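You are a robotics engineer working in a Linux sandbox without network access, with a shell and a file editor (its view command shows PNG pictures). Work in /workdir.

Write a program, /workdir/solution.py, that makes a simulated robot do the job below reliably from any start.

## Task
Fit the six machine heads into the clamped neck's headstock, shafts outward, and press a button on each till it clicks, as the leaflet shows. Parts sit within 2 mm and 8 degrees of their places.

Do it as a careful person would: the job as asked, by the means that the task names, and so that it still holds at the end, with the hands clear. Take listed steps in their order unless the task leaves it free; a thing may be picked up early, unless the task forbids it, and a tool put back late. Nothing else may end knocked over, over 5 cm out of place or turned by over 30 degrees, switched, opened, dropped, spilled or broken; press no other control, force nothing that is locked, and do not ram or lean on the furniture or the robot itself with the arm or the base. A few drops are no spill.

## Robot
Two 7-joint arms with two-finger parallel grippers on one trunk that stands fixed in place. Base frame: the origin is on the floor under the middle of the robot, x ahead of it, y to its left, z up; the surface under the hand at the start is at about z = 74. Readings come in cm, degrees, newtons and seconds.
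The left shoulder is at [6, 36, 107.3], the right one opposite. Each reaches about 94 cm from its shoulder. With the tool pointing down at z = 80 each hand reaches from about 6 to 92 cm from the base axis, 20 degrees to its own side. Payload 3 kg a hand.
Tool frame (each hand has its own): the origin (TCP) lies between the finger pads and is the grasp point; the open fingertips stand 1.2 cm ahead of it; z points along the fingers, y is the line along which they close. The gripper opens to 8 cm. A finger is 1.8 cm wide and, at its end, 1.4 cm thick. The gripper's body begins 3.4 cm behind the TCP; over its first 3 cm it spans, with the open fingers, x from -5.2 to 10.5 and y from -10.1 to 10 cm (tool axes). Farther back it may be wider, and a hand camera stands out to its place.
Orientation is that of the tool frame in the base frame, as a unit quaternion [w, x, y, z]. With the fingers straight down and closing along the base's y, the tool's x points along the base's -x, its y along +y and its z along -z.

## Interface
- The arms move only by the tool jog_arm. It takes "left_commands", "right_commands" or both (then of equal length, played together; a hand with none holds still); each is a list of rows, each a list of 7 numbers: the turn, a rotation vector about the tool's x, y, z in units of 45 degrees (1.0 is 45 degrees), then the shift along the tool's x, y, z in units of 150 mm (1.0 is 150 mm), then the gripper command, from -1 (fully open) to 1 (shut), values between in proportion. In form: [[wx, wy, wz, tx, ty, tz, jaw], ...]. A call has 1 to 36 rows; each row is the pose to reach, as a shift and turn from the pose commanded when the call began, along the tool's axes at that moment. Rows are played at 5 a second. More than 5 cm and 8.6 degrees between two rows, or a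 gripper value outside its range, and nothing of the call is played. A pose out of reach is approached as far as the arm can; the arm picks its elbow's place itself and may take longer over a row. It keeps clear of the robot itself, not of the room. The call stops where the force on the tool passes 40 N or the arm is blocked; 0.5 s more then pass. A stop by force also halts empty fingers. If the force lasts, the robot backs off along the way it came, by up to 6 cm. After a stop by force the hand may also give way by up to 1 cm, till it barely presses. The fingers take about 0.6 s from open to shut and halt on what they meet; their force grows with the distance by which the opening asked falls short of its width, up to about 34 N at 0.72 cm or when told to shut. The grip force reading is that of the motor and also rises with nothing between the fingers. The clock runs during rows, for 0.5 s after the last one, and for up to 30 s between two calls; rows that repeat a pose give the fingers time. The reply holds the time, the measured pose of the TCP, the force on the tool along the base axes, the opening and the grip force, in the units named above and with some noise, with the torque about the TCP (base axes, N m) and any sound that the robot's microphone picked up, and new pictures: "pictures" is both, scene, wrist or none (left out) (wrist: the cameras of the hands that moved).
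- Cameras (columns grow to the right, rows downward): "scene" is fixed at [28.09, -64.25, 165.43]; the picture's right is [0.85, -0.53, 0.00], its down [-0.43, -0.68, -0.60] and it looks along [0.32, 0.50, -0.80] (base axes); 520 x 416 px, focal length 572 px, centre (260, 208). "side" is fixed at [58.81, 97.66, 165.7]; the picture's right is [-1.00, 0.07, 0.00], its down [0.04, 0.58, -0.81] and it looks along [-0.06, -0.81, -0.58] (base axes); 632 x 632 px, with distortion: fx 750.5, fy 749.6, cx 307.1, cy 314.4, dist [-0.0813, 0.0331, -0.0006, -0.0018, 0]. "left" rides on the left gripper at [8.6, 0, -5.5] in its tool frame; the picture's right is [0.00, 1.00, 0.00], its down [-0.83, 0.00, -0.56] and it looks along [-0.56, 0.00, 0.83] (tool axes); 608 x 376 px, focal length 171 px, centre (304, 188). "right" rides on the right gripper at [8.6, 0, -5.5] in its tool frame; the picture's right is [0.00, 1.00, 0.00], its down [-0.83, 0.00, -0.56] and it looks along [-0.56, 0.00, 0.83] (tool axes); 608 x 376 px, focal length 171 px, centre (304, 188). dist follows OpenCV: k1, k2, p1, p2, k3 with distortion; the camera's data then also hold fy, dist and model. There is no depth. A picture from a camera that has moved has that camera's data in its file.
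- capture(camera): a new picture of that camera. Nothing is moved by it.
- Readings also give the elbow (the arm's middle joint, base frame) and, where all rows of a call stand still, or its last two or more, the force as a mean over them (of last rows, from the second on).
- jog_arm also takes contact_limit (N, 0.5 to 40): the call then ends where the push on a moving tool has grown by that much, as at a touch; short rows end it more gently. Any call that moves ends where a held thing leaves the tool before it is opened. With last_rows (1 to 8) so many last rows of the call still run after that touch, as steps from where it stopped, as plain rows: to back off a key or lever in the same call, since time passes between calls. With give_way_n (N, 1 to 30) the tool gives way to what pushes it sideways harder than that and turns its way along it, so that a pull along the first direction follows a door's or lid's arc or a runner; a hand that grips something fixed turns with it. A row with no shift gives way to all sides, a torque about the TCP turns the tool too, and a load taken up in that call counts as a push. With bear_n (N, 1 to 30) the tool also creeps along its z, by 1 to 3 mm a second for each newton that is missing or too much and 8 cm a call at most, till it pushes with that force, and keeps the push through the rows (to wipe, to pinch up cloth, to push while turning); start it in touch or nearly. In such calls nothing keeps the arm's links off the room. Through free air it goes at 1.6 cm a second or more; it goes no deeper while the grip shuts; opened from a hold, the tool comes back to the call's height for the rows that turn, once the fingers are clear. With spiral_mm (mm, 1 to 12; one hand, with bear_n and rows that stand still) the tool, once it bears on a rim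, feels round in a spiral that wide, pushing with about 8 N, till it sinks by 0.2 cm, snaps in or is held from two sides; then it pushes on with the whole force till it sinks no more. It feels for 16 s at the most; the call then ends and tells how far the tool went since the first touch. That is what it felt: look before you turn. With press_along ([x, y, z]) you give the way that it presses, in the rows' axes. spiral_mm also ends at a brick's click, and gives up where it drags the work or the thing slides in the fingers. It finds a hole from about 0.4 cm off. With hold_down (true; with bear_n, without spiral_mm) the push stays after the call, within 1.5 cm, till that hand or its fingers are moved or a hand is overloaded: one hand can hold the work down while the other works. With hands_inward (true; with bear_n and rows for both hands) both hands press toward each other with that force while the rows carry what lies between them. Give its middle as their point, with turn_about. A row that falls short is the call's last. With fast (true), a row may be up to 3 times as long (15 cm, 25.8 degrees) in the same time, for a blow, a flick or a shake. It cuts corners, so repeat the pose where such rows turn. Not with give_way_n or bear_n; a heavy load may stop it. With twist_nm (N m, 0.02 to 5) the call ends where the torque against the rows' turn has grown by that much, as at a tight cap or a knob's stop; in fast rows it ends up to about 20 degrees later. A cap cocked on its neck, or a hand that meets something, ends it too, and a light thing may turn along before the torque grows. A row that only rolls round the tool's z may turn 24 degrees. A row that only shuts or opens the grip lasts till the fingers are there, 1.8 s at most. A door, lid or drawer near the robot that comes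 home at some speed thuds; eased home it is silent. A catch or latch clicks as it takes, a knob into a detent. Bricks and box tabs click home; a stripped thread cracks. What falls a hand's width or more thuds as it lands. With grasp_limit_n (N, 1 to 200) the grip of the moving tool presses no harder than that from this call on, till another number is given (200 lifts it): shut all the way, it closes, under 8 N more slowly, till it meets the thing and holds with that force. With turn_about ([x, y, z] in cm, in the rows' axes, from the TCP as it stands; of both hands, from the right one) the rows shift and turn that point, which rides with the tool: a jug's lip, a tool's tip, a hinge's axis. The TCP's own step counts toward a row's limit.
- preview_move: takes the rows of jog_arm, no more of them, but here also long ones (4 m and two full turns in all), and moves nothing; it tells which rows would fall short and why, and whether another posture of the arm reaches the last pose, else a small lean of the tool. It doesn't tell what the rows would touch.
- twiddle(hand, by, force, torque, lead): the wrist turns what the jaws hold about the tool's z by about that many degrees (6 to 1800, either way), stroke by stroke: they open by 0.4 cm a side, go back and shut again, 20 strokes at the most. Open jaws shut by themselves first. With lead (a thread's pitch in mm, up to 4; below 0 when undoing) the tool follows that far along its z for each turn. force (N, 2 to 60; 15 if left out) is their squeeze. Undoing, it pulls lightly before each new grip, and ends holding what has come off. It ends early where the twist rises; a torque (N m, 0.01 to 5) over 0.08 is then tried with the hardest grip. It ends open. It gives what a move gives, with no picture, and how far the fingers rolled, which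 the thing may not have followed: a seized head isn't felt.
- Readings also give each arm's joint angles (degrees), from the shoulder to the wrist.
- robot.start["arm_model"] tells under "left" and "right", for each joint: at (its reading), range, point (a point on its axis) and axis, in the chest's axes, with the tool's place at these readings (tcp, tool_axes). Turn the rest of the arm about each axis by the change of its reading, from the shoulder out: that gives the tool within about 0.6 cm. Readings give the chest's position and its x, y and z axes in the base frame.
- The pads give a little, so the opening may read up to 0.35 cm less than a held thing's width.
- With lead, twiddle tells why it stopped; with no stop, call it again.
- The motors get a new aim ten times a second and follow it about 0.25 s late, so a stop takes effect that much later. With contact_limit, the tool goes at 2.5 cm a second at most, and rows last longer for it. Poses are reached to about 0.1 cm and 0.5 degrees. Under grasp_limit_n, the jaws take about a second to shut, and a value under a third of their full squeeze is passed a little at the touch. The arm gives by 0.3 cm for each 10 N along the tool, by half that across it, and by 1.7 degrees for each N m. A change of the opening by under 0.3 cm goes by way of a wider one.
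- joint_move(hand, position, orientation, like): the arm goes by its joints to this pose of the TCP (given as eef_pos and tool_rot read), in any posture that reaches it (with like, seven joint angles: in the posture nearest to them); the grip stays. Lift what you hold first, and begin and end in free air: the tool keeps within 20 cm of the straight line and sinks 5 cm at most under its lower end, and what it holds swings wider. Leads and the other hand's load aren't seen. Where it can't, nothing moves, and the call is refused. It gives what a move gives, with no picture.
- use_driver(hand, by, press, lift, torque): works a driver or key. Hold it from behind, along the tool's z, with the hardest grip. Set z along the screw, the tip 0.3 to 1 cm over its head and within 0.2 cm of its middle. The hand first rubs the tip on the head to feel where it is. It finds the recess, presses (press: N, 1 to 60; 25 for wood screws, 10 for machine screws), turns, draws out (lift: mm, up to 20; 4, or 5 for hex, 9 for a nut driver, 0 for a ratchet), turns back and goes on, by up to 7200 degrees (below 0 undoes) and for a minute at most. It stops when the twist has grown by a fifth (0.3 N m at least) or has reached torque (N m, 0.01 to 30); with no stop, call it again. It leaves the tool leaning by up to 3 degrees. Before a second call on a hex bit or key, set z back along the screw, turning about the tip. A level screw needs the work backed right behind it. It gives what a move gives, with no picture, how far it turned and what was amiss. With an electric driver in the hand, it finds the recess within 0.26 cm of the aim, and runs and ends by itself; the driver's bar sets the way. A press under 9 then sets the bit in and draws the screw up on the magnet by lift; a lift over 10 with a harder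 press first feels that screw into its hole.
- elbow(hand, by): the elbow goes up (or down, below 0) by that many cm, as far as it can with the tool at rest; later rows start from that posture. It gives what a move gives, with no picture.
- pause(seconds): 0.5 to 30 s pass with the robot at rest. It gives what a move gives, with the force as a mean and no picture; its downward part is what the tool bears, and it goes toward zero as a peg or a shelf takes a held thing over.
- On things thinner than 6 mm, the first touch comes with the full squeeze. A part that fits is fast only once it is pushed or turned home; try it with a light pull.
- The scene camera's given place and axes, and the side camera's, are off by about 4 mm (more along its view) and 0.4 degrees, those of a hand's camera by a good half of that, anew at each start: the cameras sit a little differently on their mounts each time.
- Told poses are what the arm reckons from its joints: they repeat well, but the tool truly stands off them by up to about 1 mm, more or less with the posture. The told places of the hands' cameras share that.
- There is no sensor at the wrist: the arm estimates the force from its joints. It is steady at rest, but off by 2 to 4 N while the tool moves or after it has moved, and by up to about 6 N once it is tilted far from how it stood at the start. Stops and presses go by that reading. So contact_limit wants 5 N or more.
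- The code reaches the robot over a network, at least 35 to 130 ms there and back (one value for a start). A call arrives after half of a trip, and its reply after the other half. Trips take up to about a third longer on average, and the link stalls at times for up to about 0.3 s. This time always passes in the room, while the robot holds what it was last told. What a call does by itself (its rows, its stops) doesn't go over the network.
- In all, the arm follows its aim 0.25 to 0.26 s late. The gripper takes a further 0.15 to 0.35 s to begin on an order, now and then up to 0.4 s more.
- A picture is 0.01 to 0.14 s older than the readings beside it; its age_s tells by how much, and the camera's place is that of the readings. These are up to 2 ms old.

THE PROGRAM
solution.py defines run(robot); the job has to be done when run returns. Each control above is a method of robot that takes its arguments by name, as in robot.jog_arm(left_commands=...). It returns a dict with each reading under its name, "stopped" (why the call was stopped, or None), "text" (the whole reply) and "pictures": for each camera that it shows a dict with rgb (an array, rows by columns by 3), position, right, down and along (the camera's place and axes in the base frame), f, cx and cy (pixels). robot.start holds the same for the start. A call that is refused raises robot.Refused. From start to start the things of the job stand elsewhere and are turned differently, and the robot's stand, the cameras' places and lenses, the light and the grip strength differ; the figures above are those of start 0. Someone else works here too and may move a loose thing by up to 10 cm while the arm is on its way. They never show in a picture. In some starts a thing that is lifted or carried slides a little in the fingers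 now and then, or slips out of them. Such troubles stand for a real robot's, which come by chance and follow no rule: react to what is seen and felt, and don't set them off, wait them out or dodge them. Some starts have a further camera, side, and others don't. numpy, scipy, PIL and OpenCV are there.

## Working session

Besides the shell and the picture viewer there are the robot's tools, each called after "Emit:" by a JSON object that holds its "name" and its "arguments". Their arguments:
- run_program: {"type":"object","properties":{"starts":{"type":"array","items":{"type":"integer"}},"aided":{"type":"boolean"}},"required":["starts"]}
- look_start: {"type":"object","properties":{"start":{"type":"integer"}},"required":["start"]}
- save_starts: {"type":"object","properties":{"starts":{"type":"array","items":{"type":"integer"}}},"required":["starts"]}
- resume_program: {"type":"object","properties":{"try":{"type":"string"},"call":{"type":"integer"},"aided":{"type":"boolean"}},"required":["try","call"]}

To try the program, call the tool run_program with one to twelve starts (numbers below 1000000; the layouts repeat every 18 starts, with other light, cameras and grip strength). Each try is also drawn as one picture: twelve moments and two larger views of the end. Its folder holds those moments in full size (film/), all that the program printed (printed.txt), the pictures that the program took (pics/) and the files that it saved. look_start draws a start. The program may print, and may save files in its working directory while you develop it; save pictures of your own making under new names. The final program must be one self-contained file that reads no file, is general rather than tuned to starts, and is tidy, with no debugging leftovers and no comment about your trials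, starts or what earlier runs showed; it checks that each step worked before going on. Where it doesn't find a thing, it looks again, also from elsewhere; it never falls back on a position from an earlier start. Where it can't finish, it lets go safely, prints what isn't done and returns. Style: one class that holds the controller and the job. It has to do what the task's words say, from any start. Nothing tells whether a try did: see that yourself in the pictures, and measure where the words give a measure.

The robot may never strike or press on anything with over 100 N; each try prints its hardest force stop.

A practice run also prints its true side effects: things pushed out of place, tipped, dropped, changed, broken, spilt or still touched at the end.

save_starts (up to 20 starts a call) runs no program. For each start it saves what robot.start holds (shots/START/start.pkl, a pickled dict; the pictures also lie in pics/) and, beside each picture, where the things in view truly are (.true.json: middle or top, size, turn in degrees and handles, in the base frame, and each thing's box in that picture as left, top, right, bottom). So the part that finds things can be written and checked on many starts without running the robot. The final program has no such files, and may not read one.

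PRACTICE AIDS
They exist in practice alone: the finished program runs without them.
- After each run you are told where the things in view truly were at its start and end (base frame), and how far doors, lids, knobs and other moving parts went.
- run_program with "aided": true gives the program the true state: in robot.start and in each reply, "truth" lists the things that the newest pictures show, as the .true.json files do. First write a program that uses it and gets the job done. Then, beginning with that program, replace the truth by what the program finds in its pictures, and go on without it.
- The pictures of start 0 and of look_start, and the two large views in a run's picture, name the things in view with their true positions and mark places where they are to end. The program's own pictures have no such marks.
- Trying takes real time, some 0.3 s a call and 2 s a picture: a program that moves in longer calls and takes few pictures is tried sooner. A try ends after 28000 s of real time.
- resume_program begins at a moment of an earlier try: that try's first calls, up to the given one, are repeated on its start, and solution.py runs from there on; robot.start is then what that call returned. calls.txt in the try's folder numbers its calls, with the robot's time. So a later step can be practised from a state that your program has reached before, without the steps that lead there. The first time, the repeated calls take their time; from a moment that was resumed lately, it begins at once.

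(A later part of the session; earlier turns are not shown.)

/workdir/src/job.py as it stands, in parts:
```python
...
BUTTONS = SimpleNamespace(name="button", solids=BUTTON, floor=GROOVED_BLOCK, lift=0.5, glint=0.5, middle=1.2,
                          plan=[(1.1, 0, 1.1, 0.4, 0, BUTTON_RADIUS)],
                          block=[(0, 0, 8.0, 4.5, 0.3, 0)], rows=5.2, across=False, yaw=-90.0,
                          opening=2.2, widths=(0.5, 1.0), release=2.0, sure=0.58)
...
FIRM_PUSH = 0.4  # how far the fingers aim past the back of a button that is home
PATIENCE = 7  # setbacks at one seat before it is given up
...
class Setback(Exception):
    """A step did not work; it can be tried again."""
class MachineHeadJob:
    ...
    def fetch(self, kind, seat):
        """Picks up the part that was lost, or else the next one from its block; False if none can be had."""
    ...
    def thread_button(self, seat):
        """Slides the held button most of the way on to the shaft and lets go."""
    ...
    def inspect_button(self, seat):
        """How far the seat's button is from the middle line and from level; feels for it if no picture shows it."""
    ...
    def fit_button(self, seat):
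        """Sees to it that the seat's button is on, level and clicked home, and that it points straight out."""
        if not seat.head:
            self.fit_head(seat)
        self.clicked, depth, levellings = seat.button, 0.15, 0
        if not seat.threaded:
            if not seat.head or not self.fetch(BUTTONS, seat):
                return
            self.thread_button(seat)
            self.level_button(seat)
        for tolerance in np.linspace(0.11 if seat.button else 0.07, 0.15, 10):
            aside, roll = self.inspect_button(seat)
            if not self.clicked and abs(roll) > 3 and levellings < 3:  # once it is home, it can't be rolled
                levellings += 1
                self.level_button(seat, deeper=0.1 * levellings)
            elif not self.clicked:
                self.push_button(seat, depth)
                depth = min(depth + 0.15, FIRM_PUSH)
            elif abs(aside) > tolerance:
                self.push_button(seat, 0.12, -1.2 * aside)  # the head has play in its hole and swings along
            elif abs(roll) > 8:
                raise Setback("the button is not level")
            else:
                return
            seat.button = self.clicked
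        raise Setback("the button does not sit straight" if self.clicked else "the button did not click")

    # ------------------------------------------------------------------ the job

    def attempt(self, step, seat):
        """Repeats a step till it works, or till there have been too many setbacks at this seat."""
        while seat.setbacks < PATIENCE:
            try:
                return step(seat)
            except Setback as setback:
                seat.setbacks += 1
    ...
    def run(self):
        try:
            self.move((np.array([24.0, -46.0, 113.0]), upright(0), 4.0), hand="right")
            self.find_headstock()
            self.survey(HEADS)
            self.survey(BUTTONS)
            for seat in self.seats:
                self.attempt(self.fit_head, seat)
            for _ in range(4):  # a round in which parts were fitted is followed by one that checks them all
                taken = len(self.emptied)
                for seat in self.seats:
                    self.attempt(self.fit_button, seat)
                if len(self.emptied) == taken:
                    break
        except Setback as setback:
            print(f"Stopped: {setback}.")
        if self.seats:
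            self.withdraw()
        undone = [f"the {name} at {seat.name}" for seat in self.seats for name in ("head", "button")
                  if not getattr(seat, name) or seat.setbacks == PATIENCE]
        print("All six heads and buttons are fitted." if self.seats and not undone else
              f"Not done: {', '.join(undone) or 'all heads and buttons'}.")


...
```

Emit:
{"name": "run_program", "arguments": {"starts": [71,63,52,0], "aided": true}}

```text
start 71: the program ran to its end; ended at 515 s after 303 calls; force stops 0; side effects: none; picture: runs/049_start71/film.png
truly, at the start (base frame, cm): machine head middle [50.8, 19.5, 76.6], turned -122.0 degrees; machine head middle [48.1, 15.0, 76.6], turned -122.0 degrees; machine head middle [45.4, 10.6, 76.6], turned -122.0 degrees; machine head middle [56.6, 15.9, 76.6], turned -122.0 degrees; machine head middle [53.9, 11.5, 76.6], turned -122.0 degrees; machine head middle [51.2, 7.0, 76.6], turned -122.0 degrees; tuning button middle [65.6, 12.0, 76.3], turned -94.0 degrees; tuning button middle [65.2, 6.8, 76.3], turned -94.0 degrees; tuning button middle [64.9, 1.6, 76.3], turned -94.0 degrees; tuning button middle [70.8, 11.6, 76.3], turned -94.0 degrees; tuning button middle [70.4, 6.4, 76.3], turned -94.0 degrees; tuning button middle [70.1, 1.2, 76.3], turned -94.0 degrees; drilled walnut block middle [51.0, 13.2, 75.6], turned -122.0 degrees; leaflet middle [89.0, -5.9, 87.3], turned -90.0 degrees
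truly, at the end (base frame, cm): machine head middle [63.9, -8.0, 79.6], turned -89.0 degrees; machine head middle [63.9, -12.0, 79.6], turned -89.0 degrees; machine head middle [63.9, -16.0, 79.6], turned -90.0 degrees; machine head middle [57.5, -8.0, 79.6], turned 91.0 degrees; machine head middle [57.5, -12.0, 79.6], turned 91.0 degrees; machine head middle [57.5, -16.0, 79.6], turned 89.0 degrees; tuning button middle [66.4, -16.0, 80.9], turned 90.0 degrees; tuning button middle [66.4, -12.0, 80.9], turned 91.0 degrees; tuning button middle [66.4, -7.9, 80.9], turned 91.0 degrees; tuning button middle [55.0, -15.9, 80.9], turned 89.0 degrees; tuning button middle [55.0, -12.1, 80.9], turned 91.0 degrees; tuning button middle [55.0, -8.0, 80.9], turned 91.0 degrees; drilled walnut block middle [51.0, 13.2, 75.6], turned -122.0 degrees; grooved walnut block middle [67.9, 6.6, 74.9], turned -94.0 degrees

start 63: the program ran to its end; ended at 1233 s after 770 calls; force stops 0; side effects: none; picture: runs/049_start63/film.png
truly, at the start (base frame, cm): machine head middle [57.5, 18.8, 76.6], turned -119.0 degrees; machine head middle [55.0, 14.3, 76.6], turned -119.0 degrees; machine head middle [52.4, 9.7, 76.6], turned -119.0 degrees; machine head middle [63.5, 15.5, 76.6], turned -119.0 degrees; machine head middle [60.9, 10.9, 76.6], turned -119.0 degrees; machine head middle [58.4, 6.4, 76.6], turned -119.0 degrees; tuning button middle [77.9, 24.6, 76.3], turned -101.0 degrees; tuning button middle [76.9, 19.5, 76.3], turned -101.0 degrees; tuning button middle [75.9, 14.4, 76.3], turned -101.0 degrees; tuning button middle [83.0, 23.6, 76.3], turned -101.0 degrees; tuning button middle [82.0, 18.5, 76.3], turned -101.0 degrees; tuning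 button middle [81.0, 13.4, 76.3], turned -101.0 degrees; drilled walnut block middle [58.0, 12.6, 75.6], turned -119.0 degrees
truly, at the end (base frame, cm): machine head middle [73.9, 2.0, 79.6], turned -90.0 degrees; machine head middle [73.9, -2.0, 79.6], turned -91.0 degrees; machine head middle [73.9, -6.0, 79.6], turned -90.0 degrees; machine head middle [67.5, 2.0, 79.6], turned 90.0 degrees; machine head middle [67.5, -1.9, 79.6], turned 86.0 degrees; machine head middle [67.5, -6.0, 79.6], turned 90.0 degrees; tuning button middle [76.4, -2.1, 80.9], turned 89.0 degrees; tuning button middle [76.4, -6.0, 80.9], turned 90.0 degrees; tuning button middle [76.4, 2.0, 80.9], turned 90.0 degrees; tuning button middle [65.0, -6.0, 80.9], turned 90.0 degrees; tuning button middle [65.0, -1.7, 80.9], turned 86.0 degrees; tuning button middle [65.0, 2.0, 80.9], turned 90.0 degrees; drilled walnut block middle [58.0, 12.6, 75.6], turned -119.0 degrees; grooved walnut block middle [79.4, 19.0, 74.9], turned -101.0 degrees

start 52: the program ran to its end; ended at 1256 s after 765 calls; force stops 0; side effects: none; picture: runs/049_start52/film.png
truly, at the start (base frame, cm): machine head middle [40.2, 10.3, 76.6], turned -57.0 degrees; machine head middle [43.0, 6.0, 76.6], turned -57.0 degrees; machine head middle [45.9, 1.6, 76.6], turned -57.0 degrees; machine head middle [45.9, 14.0, 76.6], turned -57.0 degrees; machine head middle [48.7, 9.7, 76.6], turned -57.0 degrees; machine head middle [51.6, 5.3, 76.6], turned -57.0 degrees; tuning button middle [63.0, 20.1, 76.3], turned -95.0 degrees; tuning button middle [62.5, 14.9, 76.3], turned -95.0 degrees; tuning button middle [62.1, 9.7, 76.3], turned -95.0 degrees; tuning button middle [68.1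, 19.6, 76.3], turned -95.0 degrees; tuning button middle [67.7, 14.4, 76.3], turned -95.0 degrees; tuning button middle [67.3, 9.3, 76.3], turned -95.0 degrees; drilled walnut block middle [46.0, 7.9, 75.6], turned -57.0 degrees; grooved walnut block middle [65.1, 14.7, 74.9], turned -95.0 degrees; leaflet middle [89.8, 0.9, 87.3], turned -85.0 degrees
truly, at the end (base frame, cm): machine head middle [63.9, -11.0, 79.6], turned -90.0 degrees; machine head middle [63.9, -3.0, 79.6], turned -90.0 degrees; machine head middle [57.5, -6.9, 79.6], turned 86.0 degrees; machine head middle [63.9, -7.0, 79.6], turned -91.0 degrees; machine head middle [57.5, -11.0, 79.6], turned 91.0 degrees; machine head middle [57.5, -3.0, 79.6], turned 91.0 degrees; tuning button middle [66.4, -11.0, 80.9], turned 90.0 degrees; tuning button middle [66.4, -7.1, 80.9], turned 89.0 degrees; tuning button middle [66.4, -3.0, 80.9], turned 90.0 degrees; tuning button middle [55.0, -11.0, 80.9], turned 91.0 degrees; tuning button middle [55.0, -6.7, 80.9], turned 86.0 degrees; tuning button middle [55.0, -3.1, 80.9], turned 91.0 degrees; drilled walnut block middle [46.0, 7.9, 75.6], turned -57.0 degrees; grooved walnut block middle [65.1, 14.7, 74.9], turned -95.0 degrees

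start 0: the program ran to its end; ended at 556 s after 331 calls; force stops 0; side effects: none; picture: runs/049_start0/film.png
truly, at the start (base frame, cm): machine head middle [49.3, 24.9, 76.6], turned -106.0 degrees; machine head middle [47.9, 19.9, 76.6], turned -106.0 degrees; machine head middle [46.5, 14.9, 76.6], turned -106.0 degrees; machine head middle [55.8, 23.1, 76.6], turned -106.0 degrees; machine head middle [54.4, 18.1, 76.6], turned -106.0 degrees; machine head middle [53.0, 13.1, 76.6], turned -106.0 degrees; tuning button middle [78.5, 18.0, 76.3], turned -88.0 degrees; tuning button middle [78.7, 12.8, 76.3], turned -88.0 degrees; tuning button middle [78.9, 7.6, 76.3], turned -88.0 degrees; tuning button middle [83.7, 18.2, 76.3], turned -88.0 degrees; tuning button middle [83.9, 13.0, 76.3], turned -88.0 degrees; tuning button middle [84.1, 7.8, 76.3], turned -88.0 degrees; leaflet middle [80.5, -23.8, 87.3], turned -91.0 degrees; drilled walnut block middle [51.2, 19.0, 75.6], turned -106.0 degrees
truly, at the end (base frame, cm): machine head middle [63.9, -11.0, 79.6], turned -89.0 degrees; machine head middle [63.9, -7.0, 79.6], turned -89.0 degrees; machine head middle [63.9, -3.0, 79.6], turned -91.0 degrees; machine head middle [57.5, -11.0, 79.6], turned 89.0 degrees; machine head middle [57.5, -7.0, 79.6], turned 90.0 degrees; machine head middle [57.5, -3.0, 79.6], turned 90.0 degrees; tuning button middle [66.4, -11.0, 80.9], turned 91.0 degrees; tuning button middle [66.4, -6.9, 80.9], turned 91.0 degrees; tuning button middle [66.4, -3.0, 80.9], turned 89.0 degrees; tuning button middle [55.0, -11.0, 80.9], turned 89.0 degrees; tuning button middle [55.0, -7.1, 80.9], turned 90.0 degrees; tuning button middle [55.0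, -3.0, 80.9], turned 90.0 degrees; drilled walnut block middle [51.2, 19.0, 75.6], turned -106.0 degrees
```

```bash
cd /workdir && cp src/job.py solution.py; for d in runs/049_*; do echo == $d; grep  'NECK\|SURVEY\|SHAFT\|LEVEL\|^far\|^near\|^Not\|^All\|CRASH' $d/printed.txt | sed 's/array//g' | cut -c1-130 | head -42; done
```

```text
== runs/049_start0
NECK [60.8  -6.97 80.25 -0.36] [ 0.08  0.   -0.13] [ 0.12 -0.15  0.4 ] [0.48] 0.2
SURVEY head block [50.78 19.08 77.25] -17 [[48.7, 25.2], [47.1, 20.1], [45.6, 15.1], [55.2, 23.3], [53.7, 18.2], [52.1, 13.2]]
SURVEY button block [81.9  12.41 75.85] -87 [[79.0, 18.8], [78.8, 13.7], [79.0, 8.7], [83.8, 19.1], [84.9, 13.5], [84.4, 8.4]]
LEVEL far hole 1 0.0
  SHAFT far hole 1 [0.63] [ 0.13 -0.26] [(([3.52, 0.11, 0.65]), 91.0, 91, [80.5, 81.4])]
  SHAFT far hole 1 [0.68] [ 0.1  -3.23] [(([3.32, 0.11, 0.65]), 92.0, 90, [80.5, 81.4])]
  SHAFT far hole 1 [0.65] [ 0.01 -2.99] [(([3.32, 0.01, 0.65]), 91.0, 90, [80.5, 81.4])]
LEVEL far hole 2 0.0
  SHAFT far hole 2 [0.63] [-0.01 -0.3 ] [(([3.5 , 0.01, 0.65]), 89.0, 91, [80.5, 81.3])]
  SHAFT far hole 2 [0.67] [0.03 0.52] [(([3.3 , 0.11, 0.65]), 91.0, 90, [80.5, 81.4])]
LEVEL far hole 3 0.0
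  SHAFT far hole 3 [0.66] [-0.03  0.51] [(([3.47, 0.01, 0.65]), 89.0, 91, [80.5, 81.3])]
  SHAFT far hole 3 [0.68] [-0.05  0.28] [(([3.27, 0.01, 0.65]), 89.0, 90, [80.5, 81.4])]
LEVEL near hole 1 0.0
  SHAFT near hole 1 [0.72] [-0.02  0.73] [(([3.68, 0.06, 0.65]), 90.0, 91, [80.5, 81.3])]
  SHAFT near hole 1 [0.74] [-0.04  0.24] [(([3.48, 0.06, 0.65]), 89.0, 90, [80.5, 81.4])]
LEVEL near hole 2 0.0
  SHAFT near hole 2 [0.72] [-0.07  0.54] [(([ 3.6 , -0.04,  0.65]), 89.0, 90, [80.5, 81.4])]
  SHAFT near hole 2 [0.74] [ 0.04 -0.87] [(([3.5 , 0.16, 0.65]), 90.0, 90, [80.5, 81.4])]
LEVEL near hole 3 0.0
  SHAFT near hole 3 [0.72] [-0.01 -0.01] [(([3.73, 0.06, 0.65]), 90.0, 90, [80.5, 81.3])]
  SHAFT near hole 3 [0.73] [-0.01  0.53] [(([3.53, 0.06, 0.65]), 90.0, 90, [80.5, 81.4])]
  SHAFT far hole 1 [0.67] [ 0.03 -0.84] [(([3.32, 0.01, 0.65]), 91.0, 90, [80.5, 81.4])]
  SHAFT far hole 2 [0.66] [ 0.03 -0.78] [(([3.3 , 0.11, 0.65]), 91.0, 90, [80.5, 81.4])]
  SHAFT far hole 3 [0.7] [-0.05  0.22] [(([3.27, 0.01, 0.65]), 89.0, 90, [80.5, 81.4])]
  SHAFT near hole 1 [0.77] [-0.05 -0.9 ] [(([3.48, 0.06, 0.65]), 89.0, 90, [80.5, 81.4])]
  SHAFT near hole 2 [0.75] [0.04 1.76] [(([3.5 , 0.16, 0.65]), 90.0, 90, [80.5, 81.4])]
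  SHAFT near hole 3 [0.72] [-0.01 -0.76] [(([3.53, 0.06, 0.65]), 90.0, 90, [80.5, 81.4])]
All six heads and buttons are fitted.
== runs/049_start52
NECK [60.69 -7.06 80.19  0.  ] [-0.    0.06  0.34] [-0.03  0.05 -0.06] [0.48] 0.16
SURVEY head block [45.48  7.38 77.19] 33 [[40.2, 10.1], [45.2, 13.4], [42.3, 5.4], [48.0, 9.0], [45.1, 0.9], [50.8, 4.6]]
SURVEY button block [65.19 14.51 75.79] -95 [[63.2, 21.1], [62.6, 15.9], [62.2, 10.7], [68.3, 20.7], [67.7, 15.5], [67.5, 10.3]]
LEVEL far hole 1 0.0
  SHAFT far hole 1 [0.7] [-0.    0.03] [(([3.61, 0.06, 0.71]), 90.0, 91, [80.5, 81.3])]
  SHAFT far hole 1 [0.71] [-0.01  1.29] [(([3.41, 0.06, 0.71]), 90.0, 90, [80.5, 81.4])]
LEVEL far hole 2 0.0
  SHAFT far hole 2 [0.72] [-0.01  0.77] [(([3.61, 0.06, 0.71]), 90.0, 91, [80.5, 81.3])]
  SHAFT far hole 2 [0.71] [-0.05  2.33] [(([ 3.41, -0.04,  0.71]), 89.0, 90, [80.5, 81.4])]
LEVEL far hole 3 0.0
  SHAFT far hole 3 [0.72] [-0.2   0.81] [(([ 3.61, -0.14,  0.71]), 87.0, 90, [80.5, 81.3])]
  SHAFT far hole 3 [0.73] [-0.22 -0.57] [(([ 3.41, -0.14,  0.71]), 87.0, 90, [80.5, 81.4])]
  SHAFT far hole 3 [0.7] [-0.01  1.03] [(([3.41, 0.06, 0.71]), 90.0, 90, [80.5, 81.4])]
LEVEL near hole 1 0.0
  SHAFT near hole 1 [0.69] [0.2  1.08] [(([3.59, 0.14, 0.71]), 93.0, 91, [80.5, 81.3])]
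  SHAFT near hole 1 [0.71] [ 0.16 -0.27] [(([3.39, 0.14, 0.71]), 92.0, 90, [80.5, 81.4])]
  SHAFT near hole 1 [0.73] [0.05 1.31] [(([ 3.39, -0.06,  0.71]), 91.0, 90, [80.5, 81.4])]
LEVEL near hole 2 0.0
  SHAFT near hole 2 [0.71] [0.04 0.67] [(([3.49, 0.04, 0.71]), 91.0, 90, [80.5, 81.4])]
LEVEL near hole 3 0.0
  SHAFT near hole 3 [0.69] [0.06 1.32] [(([3.59, 0.04, 0.71]), 91.0, 90, [80.5, 81.3])]
  SHAFT near hole 3 [0.69] [0.06 2.66] [(([3.39, 0.04, 0.71]), 91.0, 90, [80.5, 81.4])]
  SHAFT far hole 1 [0.72] [-0.01  1.14] [(([3.41, 0.06, 0.71]), 90.0, 90, [80.5, 81.4])]
  SHAFT far hole 2 [0.7] [-0.07  0.75] [(([ 3.41, -0.04,  0.71]), 89.0, 90, [80.5, 81.4])]
  SHAFT far hole 3 [0.7] [-0.01  0.41] [(([3.41, 0.06, 0.71]), 90.0, 90, [80.5, 81.4])]
  SHAFT near hole 1 [0.71] [ 0.04 -0.01] [(([ 3.39, -0.06,  0.71]), 91.0, 90, [80.5, 81.4])]
  SHAFT near hole 2 [0.7] [ 0.04 -0.5 ] [(([3.49, 0.04, 0.71]), 91.0, 90, [80.5, 81.4])]
  SHAFT near hole 2 [0.69] [0.02 1.17] [(([ 3.39, -0.06,  0.71]), 90.0, 90, [80.5, 81.4])]
  SHAFT near hole 2 [0.7] [0.   0.35] [(([ 3.39, -0.06,  0.71]), 90.0, 90, [80.5, 81.4])]
  SHAFT near hole 2 [0.69] [0.06 1.41] [(([3.39, 0.04, 0.71]), 91.0, 90, [80.5, 81.4])]
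  SHAFT near hole 2 [0.69] [0.02 0.97] [(([ 3.39, -0.06,  0.71]), 90.0, 90, [80.5, 81.4])]
  SHAFT near hole 2 [0.71] [-0.02  0.18] [(([ 3.39, -0.06,  0.71]), 90.0, 90, [80.5, 81.4])]
  SHAFT near hole 2 [0.71] [-0.03  0.4 ] [(([ 3.39, -0.06,  0.71]), 90.0, 90, [80.5, 81.4])]
  SHAFT near hole 2 [0.7] [-0.05  0.07] [(([ 3.39, -0.06,  0.71]), 89.0, 90, [80.5, 81.4])]
  SHAFT near hole 2 [0.69] [ 0.01 -0.76] [(([ 3.39, -0.06,  0.71]), 90.0, 90, [80.5, 81.4])]
  SHAFT near hole 2 [0.71] [ 0.02 -0.1 ] [(([ 3.39, -0.06,  0.71]), 90.0, 90, [80.5, 81.4])]
near hole 2: the button did not click
  SHAFT near hole 2 [0.69] [-0.02  1.99] [(([ 3.39, -0.06,  0.71]), 90.0, 90, [80.5, 81.4])]
  SHAFT near hole 2 [0.71] [-0.04  0.23] [(([ 3.39, -0.06,  0.71]), 89.0, 90, [80.5, 81.4])]
  SHAFT near hole 2 [0.69] [-0.04  0.04] [(([ 3.39, -0.06,  0.71]), 89.0, 90, [80.5, 81.4])]
  SHAFT near hole 2 [0.73] [-0.08  0.18] [(([ 3.39, -0.16,  0.71]), 89.0, 90, [80.5, 81.4])]
  SHAFT near hole 2 [0.71] [-0.09  0.13] [(([ 3.39, -0.16,  0.71]), 89.0, 90, [80.5, 81.4])]
== runs/049_start63
NECK [70.74 -1.93 80.17  0.07] [ 0.11  0.04 -0.07] [ 0.38 -0.18 -0.03] [0.47] 0.22
SURVEY head block [57.38 12.9  77.17] -29 [[51.5, 10.2], [54.1, 14.8], [56.6, 19.3], [57.5, 7.0], [60.0, 11.5], [62.6, 16.0]]
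SURVEY button block [79.48 19.07 75.77] -101 [[77.1, 20.7], [78.2, 25.8], [76.1, 15.7], [83.0, 24.8], [82.3, 19.7], [81.3, 14.7]]
LEVEL far hole 1 0.0
  SHAFT far hole 1 [0.58] [-0.05  2.36] [(([ 3.56, -0.08,  0.73]), 89.0, 90, [80.5, 81.3])]
  SHAFT far hole 1 [0.58] [-0.01 -0.1 ] [(([ 3.36, -0.08,  0.73]), 90.0, 90, [80.5, 81.4])]
LEVEL far hole 2 0.0
  SHAFT far hole 2 [0.7] [-0.08 -0.69] [(([ 3.56, -0.08,  0.73]), 88.0, 91, [80.5, 81.3])]
  SHAFT far hole 2 [0.73] [-0.07 -0.28] [(([ 3.36, -0.18,  0.73]), 89.0, 90, [80.5, 81.4])]
LEVEL far hole 3 0.0
  SHAFT far hole 3 [0.68] [-0.15 -0.87] [(([ 3.57, -0.28,  0.73]), 88.0, 91, [80.5, 81.3])]
  SHAFT far hole 3 [0.74] [-0.16 -1.75] [(([ 3.37, -0.28,  0.73]), 88.0, 90, [80.5, 81.4])]
  SHAFT far hole 3 [0.74] [ 0.02 -0.81] [(([ 3.37, -0.08,  0.73]), 90.0, 90, [80.5, 81.4])]
LEVEL near hole 1 0.0
  SHAFT near hole 1 [0.73] [-0.   -1.45] [(([3.64, 0.07, 0.73]), 91.0, 91, [80.5, 81.3])]
  SHAFT near hole 1 [0.75] [-0.02  0.5 ] [(([3.44, 0.07, 0.73]), 90.0, 90, [80.5, 81.4])]
LEVEL near hole 2 0.0
  SHAFT near hole 2 [0.75] [0.06 1.55] [(([3.54, 0.17, 0.73]), 91.0, 90, [80.5, 81.4])]
LEVEL near hole 3 0.0
  SHAFT near hole 3 [0.7] [-0.02 -0.7 ] [(([3.73, 0.07, 0.73]), 90.0, 90, [80.5, 81.3])]
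  SHAFT near hole 3 [0.7] [0.08 7.94] [(([3.43, 0.17, 0.73]), 91.0, 90, [80.5, 81.4])]
  SHAFT near hole 3 [0.74] [-0.02  0.2 ] [(([3.43, 0.07, 0.73]), 90.0, 90, [80.5, 81.4])]
  SHAFT far hole 1 [0.58] [-0.01  0.58] [(([ 3.36, -0.08,  0.73]), 90.0, 90, [80.5, 81.4])]
  SHAFT far hole 2 [0.72] [-0.08 -1.12] [(([ 3.36, -0.18,  0.73]), 89.0, 90, [80.5, 81.4])]
  SHAFT far hole 3 [0.76] [0.02 0.26] [(([ 3.37, -0.08,  0.73]), 90.0, 90, [80.5, 81.4])]
  SHAFT near hole 1 [0.77] [-0.02 -0.23] [(([3.44, 0.07, 0.73]), 90.0, 90, [80.5, 81.4])]
  SHAFT near hole 2 [0.76] [0.07 0.28] [(([3.54, 0.17, 0.73]), 91.0, 90, [80.5, 81.4])]
  SHAFT near hole 2 [0.73] [0.03 0.32] [(([3.44, 0.07, 0.73]), 91.0, 90, [80.5, 81.4])]
  SHAFT near hole 2 [0.75] [ 0.03 -0.83] [(([3.44, 0.07, 0.73]), 90.0, 90, [80.5, 81.4])]
  SHAFT near hole 2 [0.75] [0.01 0.62] [(([3.44, 0.07, 0.73]), 90.0, 90, [80.5, 81.4])]
  SHAFT near hole 2 [0.75] [0.01 1.46] [(([3.44, 0.07, 0.73]), 90.0, 90, [80.5, 81.4])]
  SHAFT near hole 2 [0.73] [-0.03  0.51] [(([3.44, 0.07, 0.73]), 89.0, 90, [80.5, 81.4])]
  SHAFT near hole 2 [0.75] [-0.07  0.82] [(([ 3.44, -0.03,  0.73]), 89.0, 90, [80.5, 81.4])]
  SHAFT near hole 2 [0.75] [-0.13  0.25] [(([ 3.44, -0.03,  0.73]), 88.0, 90, [80.5, 81.4])]
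  SHAFT near hole 2 [0.74] [-0.13  1.22] [(([ 3.44, -0.13,  0.73]), 88.0, 90, [80.5, 81.4])]
  SHAFT near hole 2 [0.77] [-0.17 -0.61] [(([ 3.44, -0.13,  0.73]), 87.0, 90, [80.5, 81.4])]
near hole 2: the button did not click
  SHAFT near hole 2 [0.73] [-0.18  0.3 ] [(([ 3.44, -0.13,  0.73]), 87.0, 90, [80.5, 81.4])]
  SHAFT near hole 2 [0.74] [-0.17 -0.08] [(([ 3.44, -0.13,  0.73]), 87.0, 90, [80.5, 81.4])]
  SHAFT near hole 2 [0.75] [-0.22 -1.52] [(([ 3.44, -0.13,  0.73]), 87.0, 90, [80.5, 81.4])]
  SHAFT near hole 2 [0.76] [-0.24 -0.45] [(([ 3.44, -0.23,  0.73]), 86.0, 90, [80.5, 81.4])]
  SHAFT near hole 2 [0.75] [-0.27 -0.23] [(([ 3.44, -0.23,  0.73]), 86.0, 90, [80.5, 81.4])]
== runs/049_start71
NECK [ 60.7  -11.99  80.22  -0.23] [0.17 0.01 0.46] [ 0.03 -0.41  0.18] [0.49] 0.17
SURVEY head block [50.49 13.53 77.22] -32 [[44.5, 11.1], [47.3, 15.5], [50.1, 20.0], [50.3, 7.5], [53.0, 12.0], [55.8, 16.4]]
SURVEY button block [67.83  6.59 75.82] -94 [[65.6, 13.1], [65.4, 7.9], [64.9, 2.8], [71.0, 12.7], [70.4, 7.6], [70.1, 2.5]]
LEVEL far hole 1 0.0
  SHAFT far hole 1 [0.72] [-0.07 -1.69] [(([3.62, 0.01, 0.68]), 89.0, 91, [80.5, 81.4])]
  SHAFT far hole 1 [0.73] [-0.06 -2.91] [(([3.42, 0.01, 0.68]), 90.0, 90, [80.5, 81.4])]
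LEVEL far hole 2 0.0
  SHAFT far hole 2 [0.7] [ 0.01 -0.96] [(([3.6 , 0.01, 0.68]), 89.0, 91, [80.5, 81.3])]
  SHAFT far hole 2 [0.74] [0.04 0.52] [(([3.4 , 0.01, 0.68]), 91.0, 90, [80.5, 81.4])]
LEVEL far hole 3 0.0
  SHAFT far hole 3 [0.72] [ 0.01 -1.54] [(([3.59, 0.01, 0.68]), 90.0, 90, [80.5, 81.3])]
  SHAFT far hole 3 [0.74] [ 0.05 -1.26] [(([3.39, 0.11, 0.68]), 91.0, 90, [80.5, 81.4])]
LEVEL near hole 1 0.0
  SHAFT near hole 1 [0.72] [-0.06  0.51] [(([ 3.58, -0.06,  0.68]), 89.0, 91, [80.4, 81.4])]
  SHAFT near hole 1 [0.77] [-0.07  2.79] [(([ 3.38, -0.06,  0.68]), 89.0, 90, [80.5, 81.4])]
LEVEL near hole 2 0.0
  SHAFT near hole 2 [0.78] [-0.08  0.11] [(([3.5 , 0.04, 0.68]), 89.0, 90, [80.5, 81.4])]
  SHAFT near hole 2 [0.76] [ 0.05 -0.37] [(([3.4 , 0.14, 0.68]), 91.0, 90, [80.5, 81.4])]
LEVEL near hole 3 0.0
  SHAFT near hole 3 [0.72] [ 0.05 -1.26] [(([3.61, 0.14, 0.68]), 91.0, 90, [80.5, 81.3])]
  SHAFT near hole 3 [0.76] [ 0.04 -0.42] [(([3.41, 0.04, 0.68]), 91.0, 90, [80.5, 81.4])]
  SHAFT far hole 1 [0.72] [-0.04 -1.14] [(([3.42, 0.01, 0.68]), 90.0, 90, [80.5, 81.4])]
  SHAFT far hole 2 [0.73] [0.05 1.57] [(([3.4 , 0.01, 0.68]), 91.0, 90, [80.5, 81.4])]
  SHAFT far hole 3 [0.73] [0.06 0.67] [(([3.39, 0.11, 0.68]), 91.0, 90, [80.5, 81.4])]
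  SHAFT near hole 1 [0.77] [-0.09  2.12] [(([ 3.38, -0.06,  0.68]), 89.0, 90, [80.5, 81.4])]
  SHAFT near hole 2 [0.77] [ 0.04 -0.35] [(([3.4 , 0.14, 0.68]), 91.0, 90, [80.5, 81.4])]
  SHAFT near hole 3 [0.78] [ 0.04 -1.11] [(([3.41, 0.04, 0.68]), 91.0, 90, [80.5, 81.4])]
All six heads and buttons are fitted.
```

```bash
cd /workdir && python3 - <<'EOF'
p='src/job.py'
s=open(p).read()
a=s[s.index('        self.clicked, depth, levellings = seat.button, 0.15, 0\n'):s.index('    # ------------------------------------------------------------------ the job')]
b='''        self.clicked, levellings, pushes = seat.button, 0, 0
        if not seat.threaded:
            if not seat.head or not self.fetch(BUTTONS, seat):
                return
            self.thread_button(seat)
            self.level_button(seat)
        for tolerance in np.linspace(0.11 if seat.button else 0.07, 0.17, 12):
            aside, roll = self.inspect_button(seat)
            seat.button = self.clicked
            if not seat.button and abs(roll) > 3 and levellings < 3:  # once it is home, it can't be rolled
                levellings += 1
                self.level_button(seat, deeper=0.1 * levellings)
            elif not seat.button and pushes < 4:
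                pushes += 1
                self.push_button(seat, min(0.15 * pushes, FIRM_PUSH))
            elif abs(aside) > tolerance:
                self.push_button(seat, 0.12, -1.2 * aside)  # the head has play in its hole and swings along
            elif not seat.button:
                raise Setback("the button did not click")
            elif abs(roll) > 8:
                raise Setback("the button is not level")
            else:
                return
        raise Setback("the button does not point straight out")

'''
s=s.replace(a,b)
open(p,'w').write(s)
EOF
awk 'length>120' src/job.py
cat > dev/exp10.py <<'EOF'


# the whole levelling stroke is put at a wrong height on purpose; at the last seat the click is not heard
class Slant(Dev):
    def level_button(self, seat, deeper=0.0):
        k = [s.name for s in self.seats].index(seat.name)
        print('LEVEL', seat.name, deeper)
        real = seat.origin; seat.origin = real + (0.25, 0.35, 0.45, 0.3, -0.3, 0.0)[k] * Z
        try: super().level_button(seat, deeper)
        finally: seat.origin = real
    def push_button(self, seat, *a):
        super().push_button(seat, *a)
        if seat.name == 'near hole 3' and self.deaf: self.clicked = False
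def run(robot):
    job = Slant(robot); job.deaf = 'side' in robot.start['pictures']
    try: job.run()
    except Exception: print('CRASH', _tb.format_exc())
    print('END', [(int(s.head), int(s.button)) for s in job.seats], 't', job.reply['t'])
    print('\n' * 3000)
EOF
cat src/job.py dev/hooks.py dev/exp10.py > solution.py; python3 -B -c "import solution"
```

```text
(no output)
```

Emit:
{"name": "run_program", "arguments": {"starts": [71,63], "aided": true}}

```text
start 71: the program ran to its end; ended at 983 s after 576 calls; force stops 0; side effects: none; picture: runs/050_start71/film.png
truly, at the start (base frame, cm): machine head middle [50.8, 19.5, 76.6], turned -122.0 degrees; machine head middle [48.1, 15.0, 76.6], turned -122.0 degrees; machine head middle [45.4, 10.6, 76.6], turned -122.0 degrees; machine head middle [56.6, 15.9, 76.6], turned -122.0 degrees; machine head middle [53.9, 11.5, 76.6], turned -122.0 degrees; machine head middle [51.2, 7.0, 76.6], turned -122.0 degrees; tuning button middle [65.6, 12.0, 76.3], turned -94.0 degrees; tuning button middle [65.2, 6.8, 76.3], turned -94.0 degrees; tuning button middle [64.9, 1.6, 76.3], turned -94.0 degrees; tuning button middle [70.8, 11.6, 76.3], turned -94.0 degrees; tuning button middle [70.4, 6.4, 76.3], turned -94.0 degrees; tuning button middle [70.1, 1.2, 76.3], turned -94.0 degrees; drilled walnut block middle [51.0, 13.2, 75.6], turned -122.0 degrees; leaflet middle [89.0, -5.9, 87.3], turned -90.0 degrees
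truly, at the end (base frame, cm): machine head middle [63.9, -8.0, 79.6], turned -90.0 degrees; machine head middle [63.9, -12.0, 79.6], turned -90.0 degrees; machine head middle [63.9, -16.0, 79.6], turned -89.0 degrees; machine head middle [57.5, -8.0, 79.6], turned 90.0 degrees; machine head middle [57.5, -12.0, 79.6], turned 90.0 degrees; machine head middle [57.5, -16.0, 79.6], turned 91.0 degrees; tuning button middle [66.4, -16.0, 80.9], turned 91.0 degrees; tuning button middle [66.4, -12.0, 80.9], turned 90.0 degrees; tuning button middle [66.4, -8.0, 80.9], turned 90.0 degrees; tuning button middle [55.0, -16.1, 80.9], turned 91.0 degrees; tuning button middle [55.0, -12.0, 80.9], turned 90.0 degrees; tuning button middle [55.0, -8.0, 80.9], turned 90.0 degrees; drilled walnut block middle [51.0, 13.2, 75.6], turned -122.0 degrees; grooved walnut block middle [67.9, 6.6, 74.9], turned -94.0 degrees

start 63: the program ran to its end; ended at 916 s after 559 calls; force stops 0; side effects: none; picture: runs/050_start63/film.png
truly, at the start (base frame, cm): machine head middle [57.5, 18.8, 76.6], turned -119.0 degrees; machine head middle [55.0, 14.3, 76.6], turned -119.0 degrees; machine head middle [52.4, 9.7, 76.6], turned -119.0 degrees; machine head middle [63.5, 15.5, 76.6], turned -119.0 degrees; machine head middle [60.9, 10.9, 76.6], turned -119.0 degrees; machine head middle [58.4, 6.4, 76.6], turned -119.0 degrees; tuning button middle [77.9, 24.6, 76.3], turned -101.0 degrees; tuning button middle [76.9, 19.5, 76.3], turned -101.0 degrees; tuning button middle [75.9, 14.4, 76.3], turned -101.0 degrees; tuning button middle [83.0, 23.6, 76.3], turned -101.0 degrees; tuning button middle [82.0, 18.5, 76.3], turned -101.0 degrees; tuning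 button middle [81.0, 13.4, 76.3], turned -101.0 degrees; drilled walnut block middle [58.0, 12.6, 75.6], turned -119.0 degrees
truly, at the end (base frame, cm): machine head middle [73.9, 2.0, 79.6], turned -91.0 degrees; machine head middle [73.9, -2.0, 79.6], turned -90.0 degrees; machine head middle [73.9, -6.0, 79.6], turned -90.0 degrees; machine head middle [67.5, 2.0, 79.6], turned 90.0 degrees; machine head middle [67.5, -2.0, 79.6], turned 90.0 degrees; machine head middle [67.5, -6.0, 79.6], turned 91.0 degrees; tuning button middle [76.4, -6.0, 80.9], turned 90.0 degrees; tuning button middle [76.5, -2.0, 80.9], turned 90.0 degrees; tuning button middle [76.4, 1.9, 80.9], turned 89.0 degrees; tuning button middle [65.0, -2.0, 80.9], turned 90.0 degrees; tuning button middle [65.0, -6.1, 80.9], turned 91.0 degrees; tuning button middle [65.0, 2.0, 80.9], turned 90.0 degrees; drilled walnut block middle [58.0, 12.6, 75.6], turned -119.0 degrees; grooved walnut block middle [79.4, 19.0, 74.9], turned -101.0 degrees
```

```bash
cd /workdir && cp src/job.py solution.py; for d in runs/050_*; do echo == $d; grep  'NECK\|SHAFT\|LEVEL\|^far\|^near\|^Not\|^All\|CRASH' $d/printed.txt | sed 's/array//g' | cut -c1-130 > /tmp/o.txt; head -38 /tmp/o.txt; echo ...; tail -8 /tmp/o.txt; done
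```

```text
== runs/050_start63
NECK [70.74 -1.93 80.16  0.11] [ 0.11  0.03 -0.08] [ 0.35 -0.19 -0.05] [0.47] 0.21
LEVEL far hole 1 0.0
  SHAFT far hole 1 [0.59] [-0.14 -2.1 ] [(([ 3.65, -0.19,  0.74]), 88.0, 91, [80.4, 81.4])]
  SHAFT far hole 1 [0.58] [-0.08 -3.41] [(([ 3.35, -0.19,  0.74]), 89.0, 90, [80.5, 81.4])]
  SHAFT far hole 1 [0.59] [-0.03 -2.68] [(([ 3.35, -0.09,  0.74]), 90.0, 90, [80.5, 81.4])]
LEVEL far hole 2 0.0
  SHAFT far hole 2 [0.69] [ 0.03 -7.11] [(([ 3.66, -0.09,  0.74]), 90.0, 91, [80.3, 81.5])]
LEVEL far hole 2 0.1
  SHAFT far hole 2 [0.68] [ 0.03 -2.15] [(([ 3.66, -0.09,  0.74]), 90.0, 91, [80.4, 81.4])]
  SHAFT far hole 2 [0.73] [ 0.02 -1.3 ] [(([ 3.46, -0.09,  0.74]), 90.0, 90, [80.5, 81.4])]
LEVEL far hole 3 0.0
  SHAFT far hole 3 [0.71] [ -0.08 -13.97] [(([ 3.57, -0.19,  0.74]), 89.0, 91, [80.3, 81.5])]
LEVEL far hole 3 0.1
  SHAFT far hole 3 [0.71] [-0.06 -5.48] [(([ 3.57, -0.19,  0.74]), 89.0, 91, [80.3, 81.5])]
LEVEL far hole 3 0.2
  SHAFT far hole 3 [0.71] [-0.04 -0.39] [(([ 3.57, -0.19,  0.74]), 88.0, 91, [80.5, 81.4])]
  SHAFT far hole 3 [0.75] [-0.06 -0.02] [(([ 3.37, -0.19,  0.74]), 89.0, 90, [80.5, 81.4])]
LEVEL near hole 1 0.0
  SHAFT near hole 1 [0.7] [0.   1.48] [(([3.65, 0.06, 0.74]), 91.0, 91, [80.5, 81.4])]
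  SHAFT near hole 1 [0.77] [0.03 2.27] [(([3.45, 0.16, 0.74]), 91.0, 90, [80.5, 81.4])]
LEVEL near hole 2 0.0
  SHAFT near hole 2 [0.7] [0.24 0.18] [(([3.64, 0.36, 0.74]), 94.0, 91, [80.5, 81.3])]
  SHAFT near hole 2 [0.75] [ 0.24 -0.13] [(([3.44, 0.36, 0.74]), 94.0, 90, [80.5, 81.4])]
  SHAFT near hole 2 [0.77] [ 0.02 -0.33] [(([3.44, 0.06, 0.74]), 90.0, 90, [80.5, 81.4])]
LEVEL near hole 3 0.0
  SHAFT near hole 3 [0.67] [0.05 1.33] [(([3.83, 0.06, 0.74]), 88.0, 95, [80.4, 81.4])]
  SHAFT near hole 3 [0.71] [0.07 0.47] [(([3.43, 0.06, 0.74]), 91.0, 90, [80.5, 81.4])]
  SHAFT near hole 3 [0.71] [-0.03  0.1 ] [(([ 3.43, -0.04,  0.74]), 90.0, 90, [80.5, 81.4])]
  SHAFT near hole 3 [0.73] [-0.1 -0.4] [(([ 3.43, -0.04,  0.74]), 89.0, 90, [80.5, 81.4])]
  SHAFT near hole 3 [0.72] [-0.1   1.57] [(([ 3.43, -0.04,  0.74]), 88.0, 90, [80.5, 81.4])]
near hole 3: the button did not click
  SHAFT near hole 3 [0.72] [-0.11 -1.41] [(([ 3.43, -0.04,  0.74]), 88.0, 90, [80.5, 81.4])]
  SHAFT near hole 3 [0.71] [-0.07 -2.46] [(([ 3.43, -0.04,  0.74]), 89.0, 90, [80.5, 81.4])]
  SHAFT near hole 3 [0.7] [-0.15 -1.99] [(([ 3.43, -0.14,  0.74]), 88.0, 90, [80.5, 81.4])]
  SHAFT near hole 3 [0.7] [-0.26 -2.1 ] [(([ 3.43, -0.24,  0.74]), 86.0, 90, [80.5, 81.4])]
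  SHAFT near hole 3 [0.71] [-0.27  1.13] [(([ 3.43, -0.24,  0.74]), 86.0, 90, [80.5, 81.4])]
  SHAFT near hole 3 [0.73] [-0.06  0.56] [(([ 3.43, -0.04,  0.74]), 89.0, 90, [80.5, 81.4])]
near hole 3: the button did not click
...
  SHAFT near hole 3 [0.72] [-0.  -0.5] [(([3.43, 0.06, 0.74]), 90.0, 90, [80.5, 81.4])]
near hole 3: the button did not click
  SHAFT far hole 1 [0.59] [-0.01 -2.43] [(([ 3.35, -0.09,  0.74]), 90.0, 90, [80.5, 81.4])]
  SHAFT far hole 2 [0.71] [ 0.01 -2.22] [(([ 3.46, -0.09,  0.74]), 90.0, 90, [80.5, 81.4])]
  SHAFT far hole 3 [0.75] [-0.06 -1.72] [(([ 3.37, -0.19,  0.74]), 89.0, 90, [80.5, 81.4])]
  SHAFT near hole 1 [0.77] [0.04 2.19] [(([3.45, 0.16, 0.74]), 91.0, 90, [80.5, 81.4])]
  SHAFT near hole 2 [0.74] [ 0.01 -0.81] [(([3.44, 0.06, 0.74]), 90.0, 90, [80.5, 81.4])]
Not done: the head at near hole 3, the button at near hole 3.
== runs/050_start71
NECK [ 60.7  -11.98  80.25  -0.14] [0.1  0.02 0.46] [-0.01 -0.11  0.16] [0.49] 0.2
LEVEL far hole 1 0.0
  SHAFT far hole 1 [0.7] [ 0.13 -6.98] [(([3.61, 0.09, 0.65]), 92.0, 91, [80.3, 81.5])]
LEVEL far hole 1 0.1
  SHAFT far hole 1 [0.72] [ 0.13 -1.95] [(([3.61, 0.09, 0.65]), 91.0, 91, [80.5, 81.4])]
  SHAFT far hole 1 [0.76] [ 0.16 -1.3 ] [(([3.41, 0.09, 0.65]), 92.0, 90, [80.5, 81.4])]
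  SHAFT far hole 1 [0.73] [ 0.04 -2.24] [(([ 3.41, -0.01,  0.65]), 91.0, 90, [80.5, 81.4])]
LEVEL far hole 2 0.0
  SHAFT far hole 2 [0.71] [ -0.02 -14.01] [(([ 3.7 , -0.01,  0.65]), 90.0, 91, [80.3, 81.6])]
LEVEL far hole 2 0.1
  SHAFT far hole 2 [0.7] [-0.01 -7.11] [(([ 3.7 , -0.01,  0.65]), 89.0, 91, [80.3, 81.5])]
LEVEL far hole 2 0.2
  SHAFT far hole 2 [0.71] [-0.01 -1.99] [(([ 3.7 , -0.01,  0.65]), 89.0, 91, [80.5, 81.3])]
  SHAFT far hole 2 [0.75] [ 0.02 -0.67] [(([ 3.4 , -0.01,  0.65]), 90.0, 90, [80.5, 81.4])]
LEVEL far hole 3 0.0
  SHAFT far hole 3 [0.74] [ -0.2  -84.88] [(([ 3.79, -0.21,  0.65]), 93.0, 90, [79.8, 82.0])]
LEVEL far hole 3 0.1
  SHAFT far hole 3 [0.74] [ -0.15 -11.33] [(([ 3.79, -0.11,  0.65]), 87.0, 91, [80.3, 81.5])]
LEVEL far hole 3 0.2
  SHAFT far hole 3 [0.73] [-0.15 -2.73] [(([ 3.79, -0.11,  0.65]), 87.0, 91, [80.4, 81.4])]
  SHAFT far hole 3 [0.73] [-0.13 -4.07] [(([ 3.39, -0.11,  0.65]), 88.0, 90, [80.5, 81.4])]
  SHAFT far hole 3 [0.73] [-0.   -4.25] [(([ 3.39, -0.01,  0.65]), 90.0, 90, [80.5, 81.4])]
LEVEL near hole 1 0.0
  SHAFT near hole 1 [0.74] [0.01 5.42] [(([3.59, 0.04, 0.65]), 91.0, 91, [80.3, 81.5])]
LEVEL near hole 1 0.1
  SHAFT near hole 1 [0.73] [0.01 2.35] [(([3.59, 0.04, 0.65]), 91.0, 91, [80.5, 81.4])]
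  SHAFT near hole 1 [0.78] [0.03 1.51] [(([3.39, 0.04, 0.65]), 90.0, 90, [80.5, 81.4])]
near hole 2: the part slipped out of the fingers
LEVEL near hole 2 0.0
  SHAFT near hole 2 [0.73] [0.28 0.3 ] [(([3.6 , 0.34, 0.65]), 94.0, 90, [80.5, 81.3])]
  SHAFT near hole 2 [0.76] [ 0.25 -0.42] [(([3.4 , 0.34, 0.65]), 94.0, 90, [80.5, 81.4])]
  SHAFT near hole 2 [0.76] [0.02 0.51] [(([3.4 , 0.04, 0.65]), 90.0, 90, [80.5, 81.4])]
LEVEL near hole 3 0.0
  SHAFT near hole 3 [0.73] [-0.04 -0.45] [(([ 3.61, -0.06,  0.65]), 89.0, 91, [80.5, 81.3])]
  SHAFT near hole 3 [0.78] [-0.05 -0.82] [(([ 3.41, -0.06,  0.65]), 89.0, 90, [80.5, 81.4])]
  SHAFT near hole 3 [0.78] [-0.    0.23] [(([3.41, 0.04, 0.65]), 90.0, 90, [80.5, 81.4])]
  SHAFT near hole 3 [0.77] [-0.03 -0.44] [(([ 3.41, -0.06,  0.65]), 89.0, 90, [80.5, 81.4])]
  SHAFT near hole 3 [0.8] [-0.05 -0.3 ] [(([ 3.41, -0.06,  0.65]), 89.0, 90, [80.5, 81.4])]
...
near hole 3: the button did not click
  SHAFT far hole 1 [0.73] [ 0.05 -2.17] [(([ 3.41, -0.01,  0.65]), 91.0, 90, [80.5, 81.4])]
  SHAFT far hole 2 [0.74] [ 0.02 -0.26] [(([ 3.4 , -0.01,  0.65]), 90.0, 90, [80.5, 81.4])]
  SHAFT far hole 3 [0.72] [-0.   -3.73] [(([ 3.39, -0.01,  0.65]), 90.0, 90, [80.5, 81.4])]
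  SHAFT near hole 1 [0.77] [ 0.27 -0.96] [(([3.39, 0.34, 0.65]), 94.0, 90, [80.5, 81.4])]
  SHAFT near hole 1 [0.77] [0.08 0.51] [(([3.39, 0.14, 0.65]), 91.0, 90, [80.5, 81.4])]
  SHAFT near hole 2 [0.77] [ 0.01 -1.13] [(([3.4 , 0.04, 0.65]), 90.0, 90, [80.5, 81.4])]
Not done: the head at near hole 3, the button at near hole 3.
```

```bash
cd /workdir && python3 - <<'EOF'
p='src/job.py'
s=open(p).read()
a='''        undone = [f"the {name} at {seat.name}" for seat in self.seats for name in ("head", "button")
                  if not getattr(seat, name) or seat.setbacks == PATIENCE]
'''
b='''        undone = [f"the {'button' if seat.head else 'head and button'} at {seat.name}" for seat in self.seats
                  if not (seat.head and seat.button) or seat.setbacks == PATIENCE]
'''
assert s.count(a)==1
open(p,'w').write(s.replace(a,b))
EOF
awk 'length>120' src/job.py; cp src/job.py solution.py; cp src/job.py dev/final_v2.py; python3 -B -c "import solution; print('ok')"; diff dev/final_v1.py solution.py
```

```text
ok
460c460,461
<                                         ((0, -3, 6), -90, 0), ((-4, 0, 5), -180, 0)):
---
>                                         ((0, -3, 6), -90, 0), ((-4, 0, 5), -180, 0), ((-4, 0, 5), -180, -15),
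>                                         ((-3, 0, 5), -180, 18)):
909c910
<     def level_button(self, seat):
---
>     def level_button(self, seat, deeper=0.0):
923c924
<                      (0, -0.05, 0.08), (0, -0.05, 1.0), (0, 0.8, 0.3))])
---
>                      (0, -0.05 - deeper, 0.08), (0, -0.05 - deeper, 1.0), (0, 0.8, 0.3))])
972c973
<         self.clicked, depth, levellings = seat.button, 0.15, 0
---
>         self.clicked, levellings, pushes = seat.button, 0, 0
978c979
<         for tolerance in np.linspace(0.11 if seat.button else 0.07, 0.15, 10):
---
>         for tolerance in np.linspace(0.11 if seat.button else 0.07, 0.17, 12):
980,981c981,982
<             if abs(roll) > 7 and levellings < 3:
<                 self.level_button(seat)
---
>             seat.button = self.clicked
>             if not seat.button and abs(roll) > 3 and levellings < 3:  # once it is home, it can't be rolled
983,985c984,987
<             elif not self.clicked:
<                 self.push_button(seat, depth)
<                 depth = min(depth + 0.15, FIRM_PUSH)
---
>                 self.level_button(seat, deeper=0.1 * levellings)
>             elif not seat.button and pushes < 4:
>                 pushes += 1
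>                 self.push_button(seat, min(0.15 * pushes, FIRM_PUSH))
988c990,994
<             elif abs(roll) <= 7:
---
>             elif not seat.button:
>                 raise Setback("the button did not click")
>             elif abs(roll) > 8:
>                 raise Setback("the button is not level")
>             else:
990,991c996
<             seat.button = self.clicked
<         raise Setback("the button does not sit straight" if self.clicked else "the button did not click")
---
>         raise Setback("the button does not point straight out")
1026c1031,1034
<             for step in (self.fit_head, self.fit_button, self.fit_button):  # the last round checks the work
---
>             for seat in self.seats:
>                 self.attempt(self.fit_head, seat)
>             for _ in range(4):  # a round in which parts were fitted is followed by one that checks them all
>                 taken = len(self.emptied)
1028c1036,1038
<                     self.attempt(step, seat)
---
>                     self.attempt(self.fit_button, seat)
>                 if len(self.emptied) == taken:
>                     break
1033,1034c1043,1044
<         undone = [f"the {name} at {seat.name}" for seat in self.seats for name in ("head", "button")
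<                   if not getattr(seat, name) or seat.setbacks == PATIENCE]
---
>         undone = [f"the {'button' if seat.head else 'head and button'} at {seat.name}" for seat in self.seats
>                   if not (seat.head and seat.button) or seat.setbacks == PATIENCE]
```

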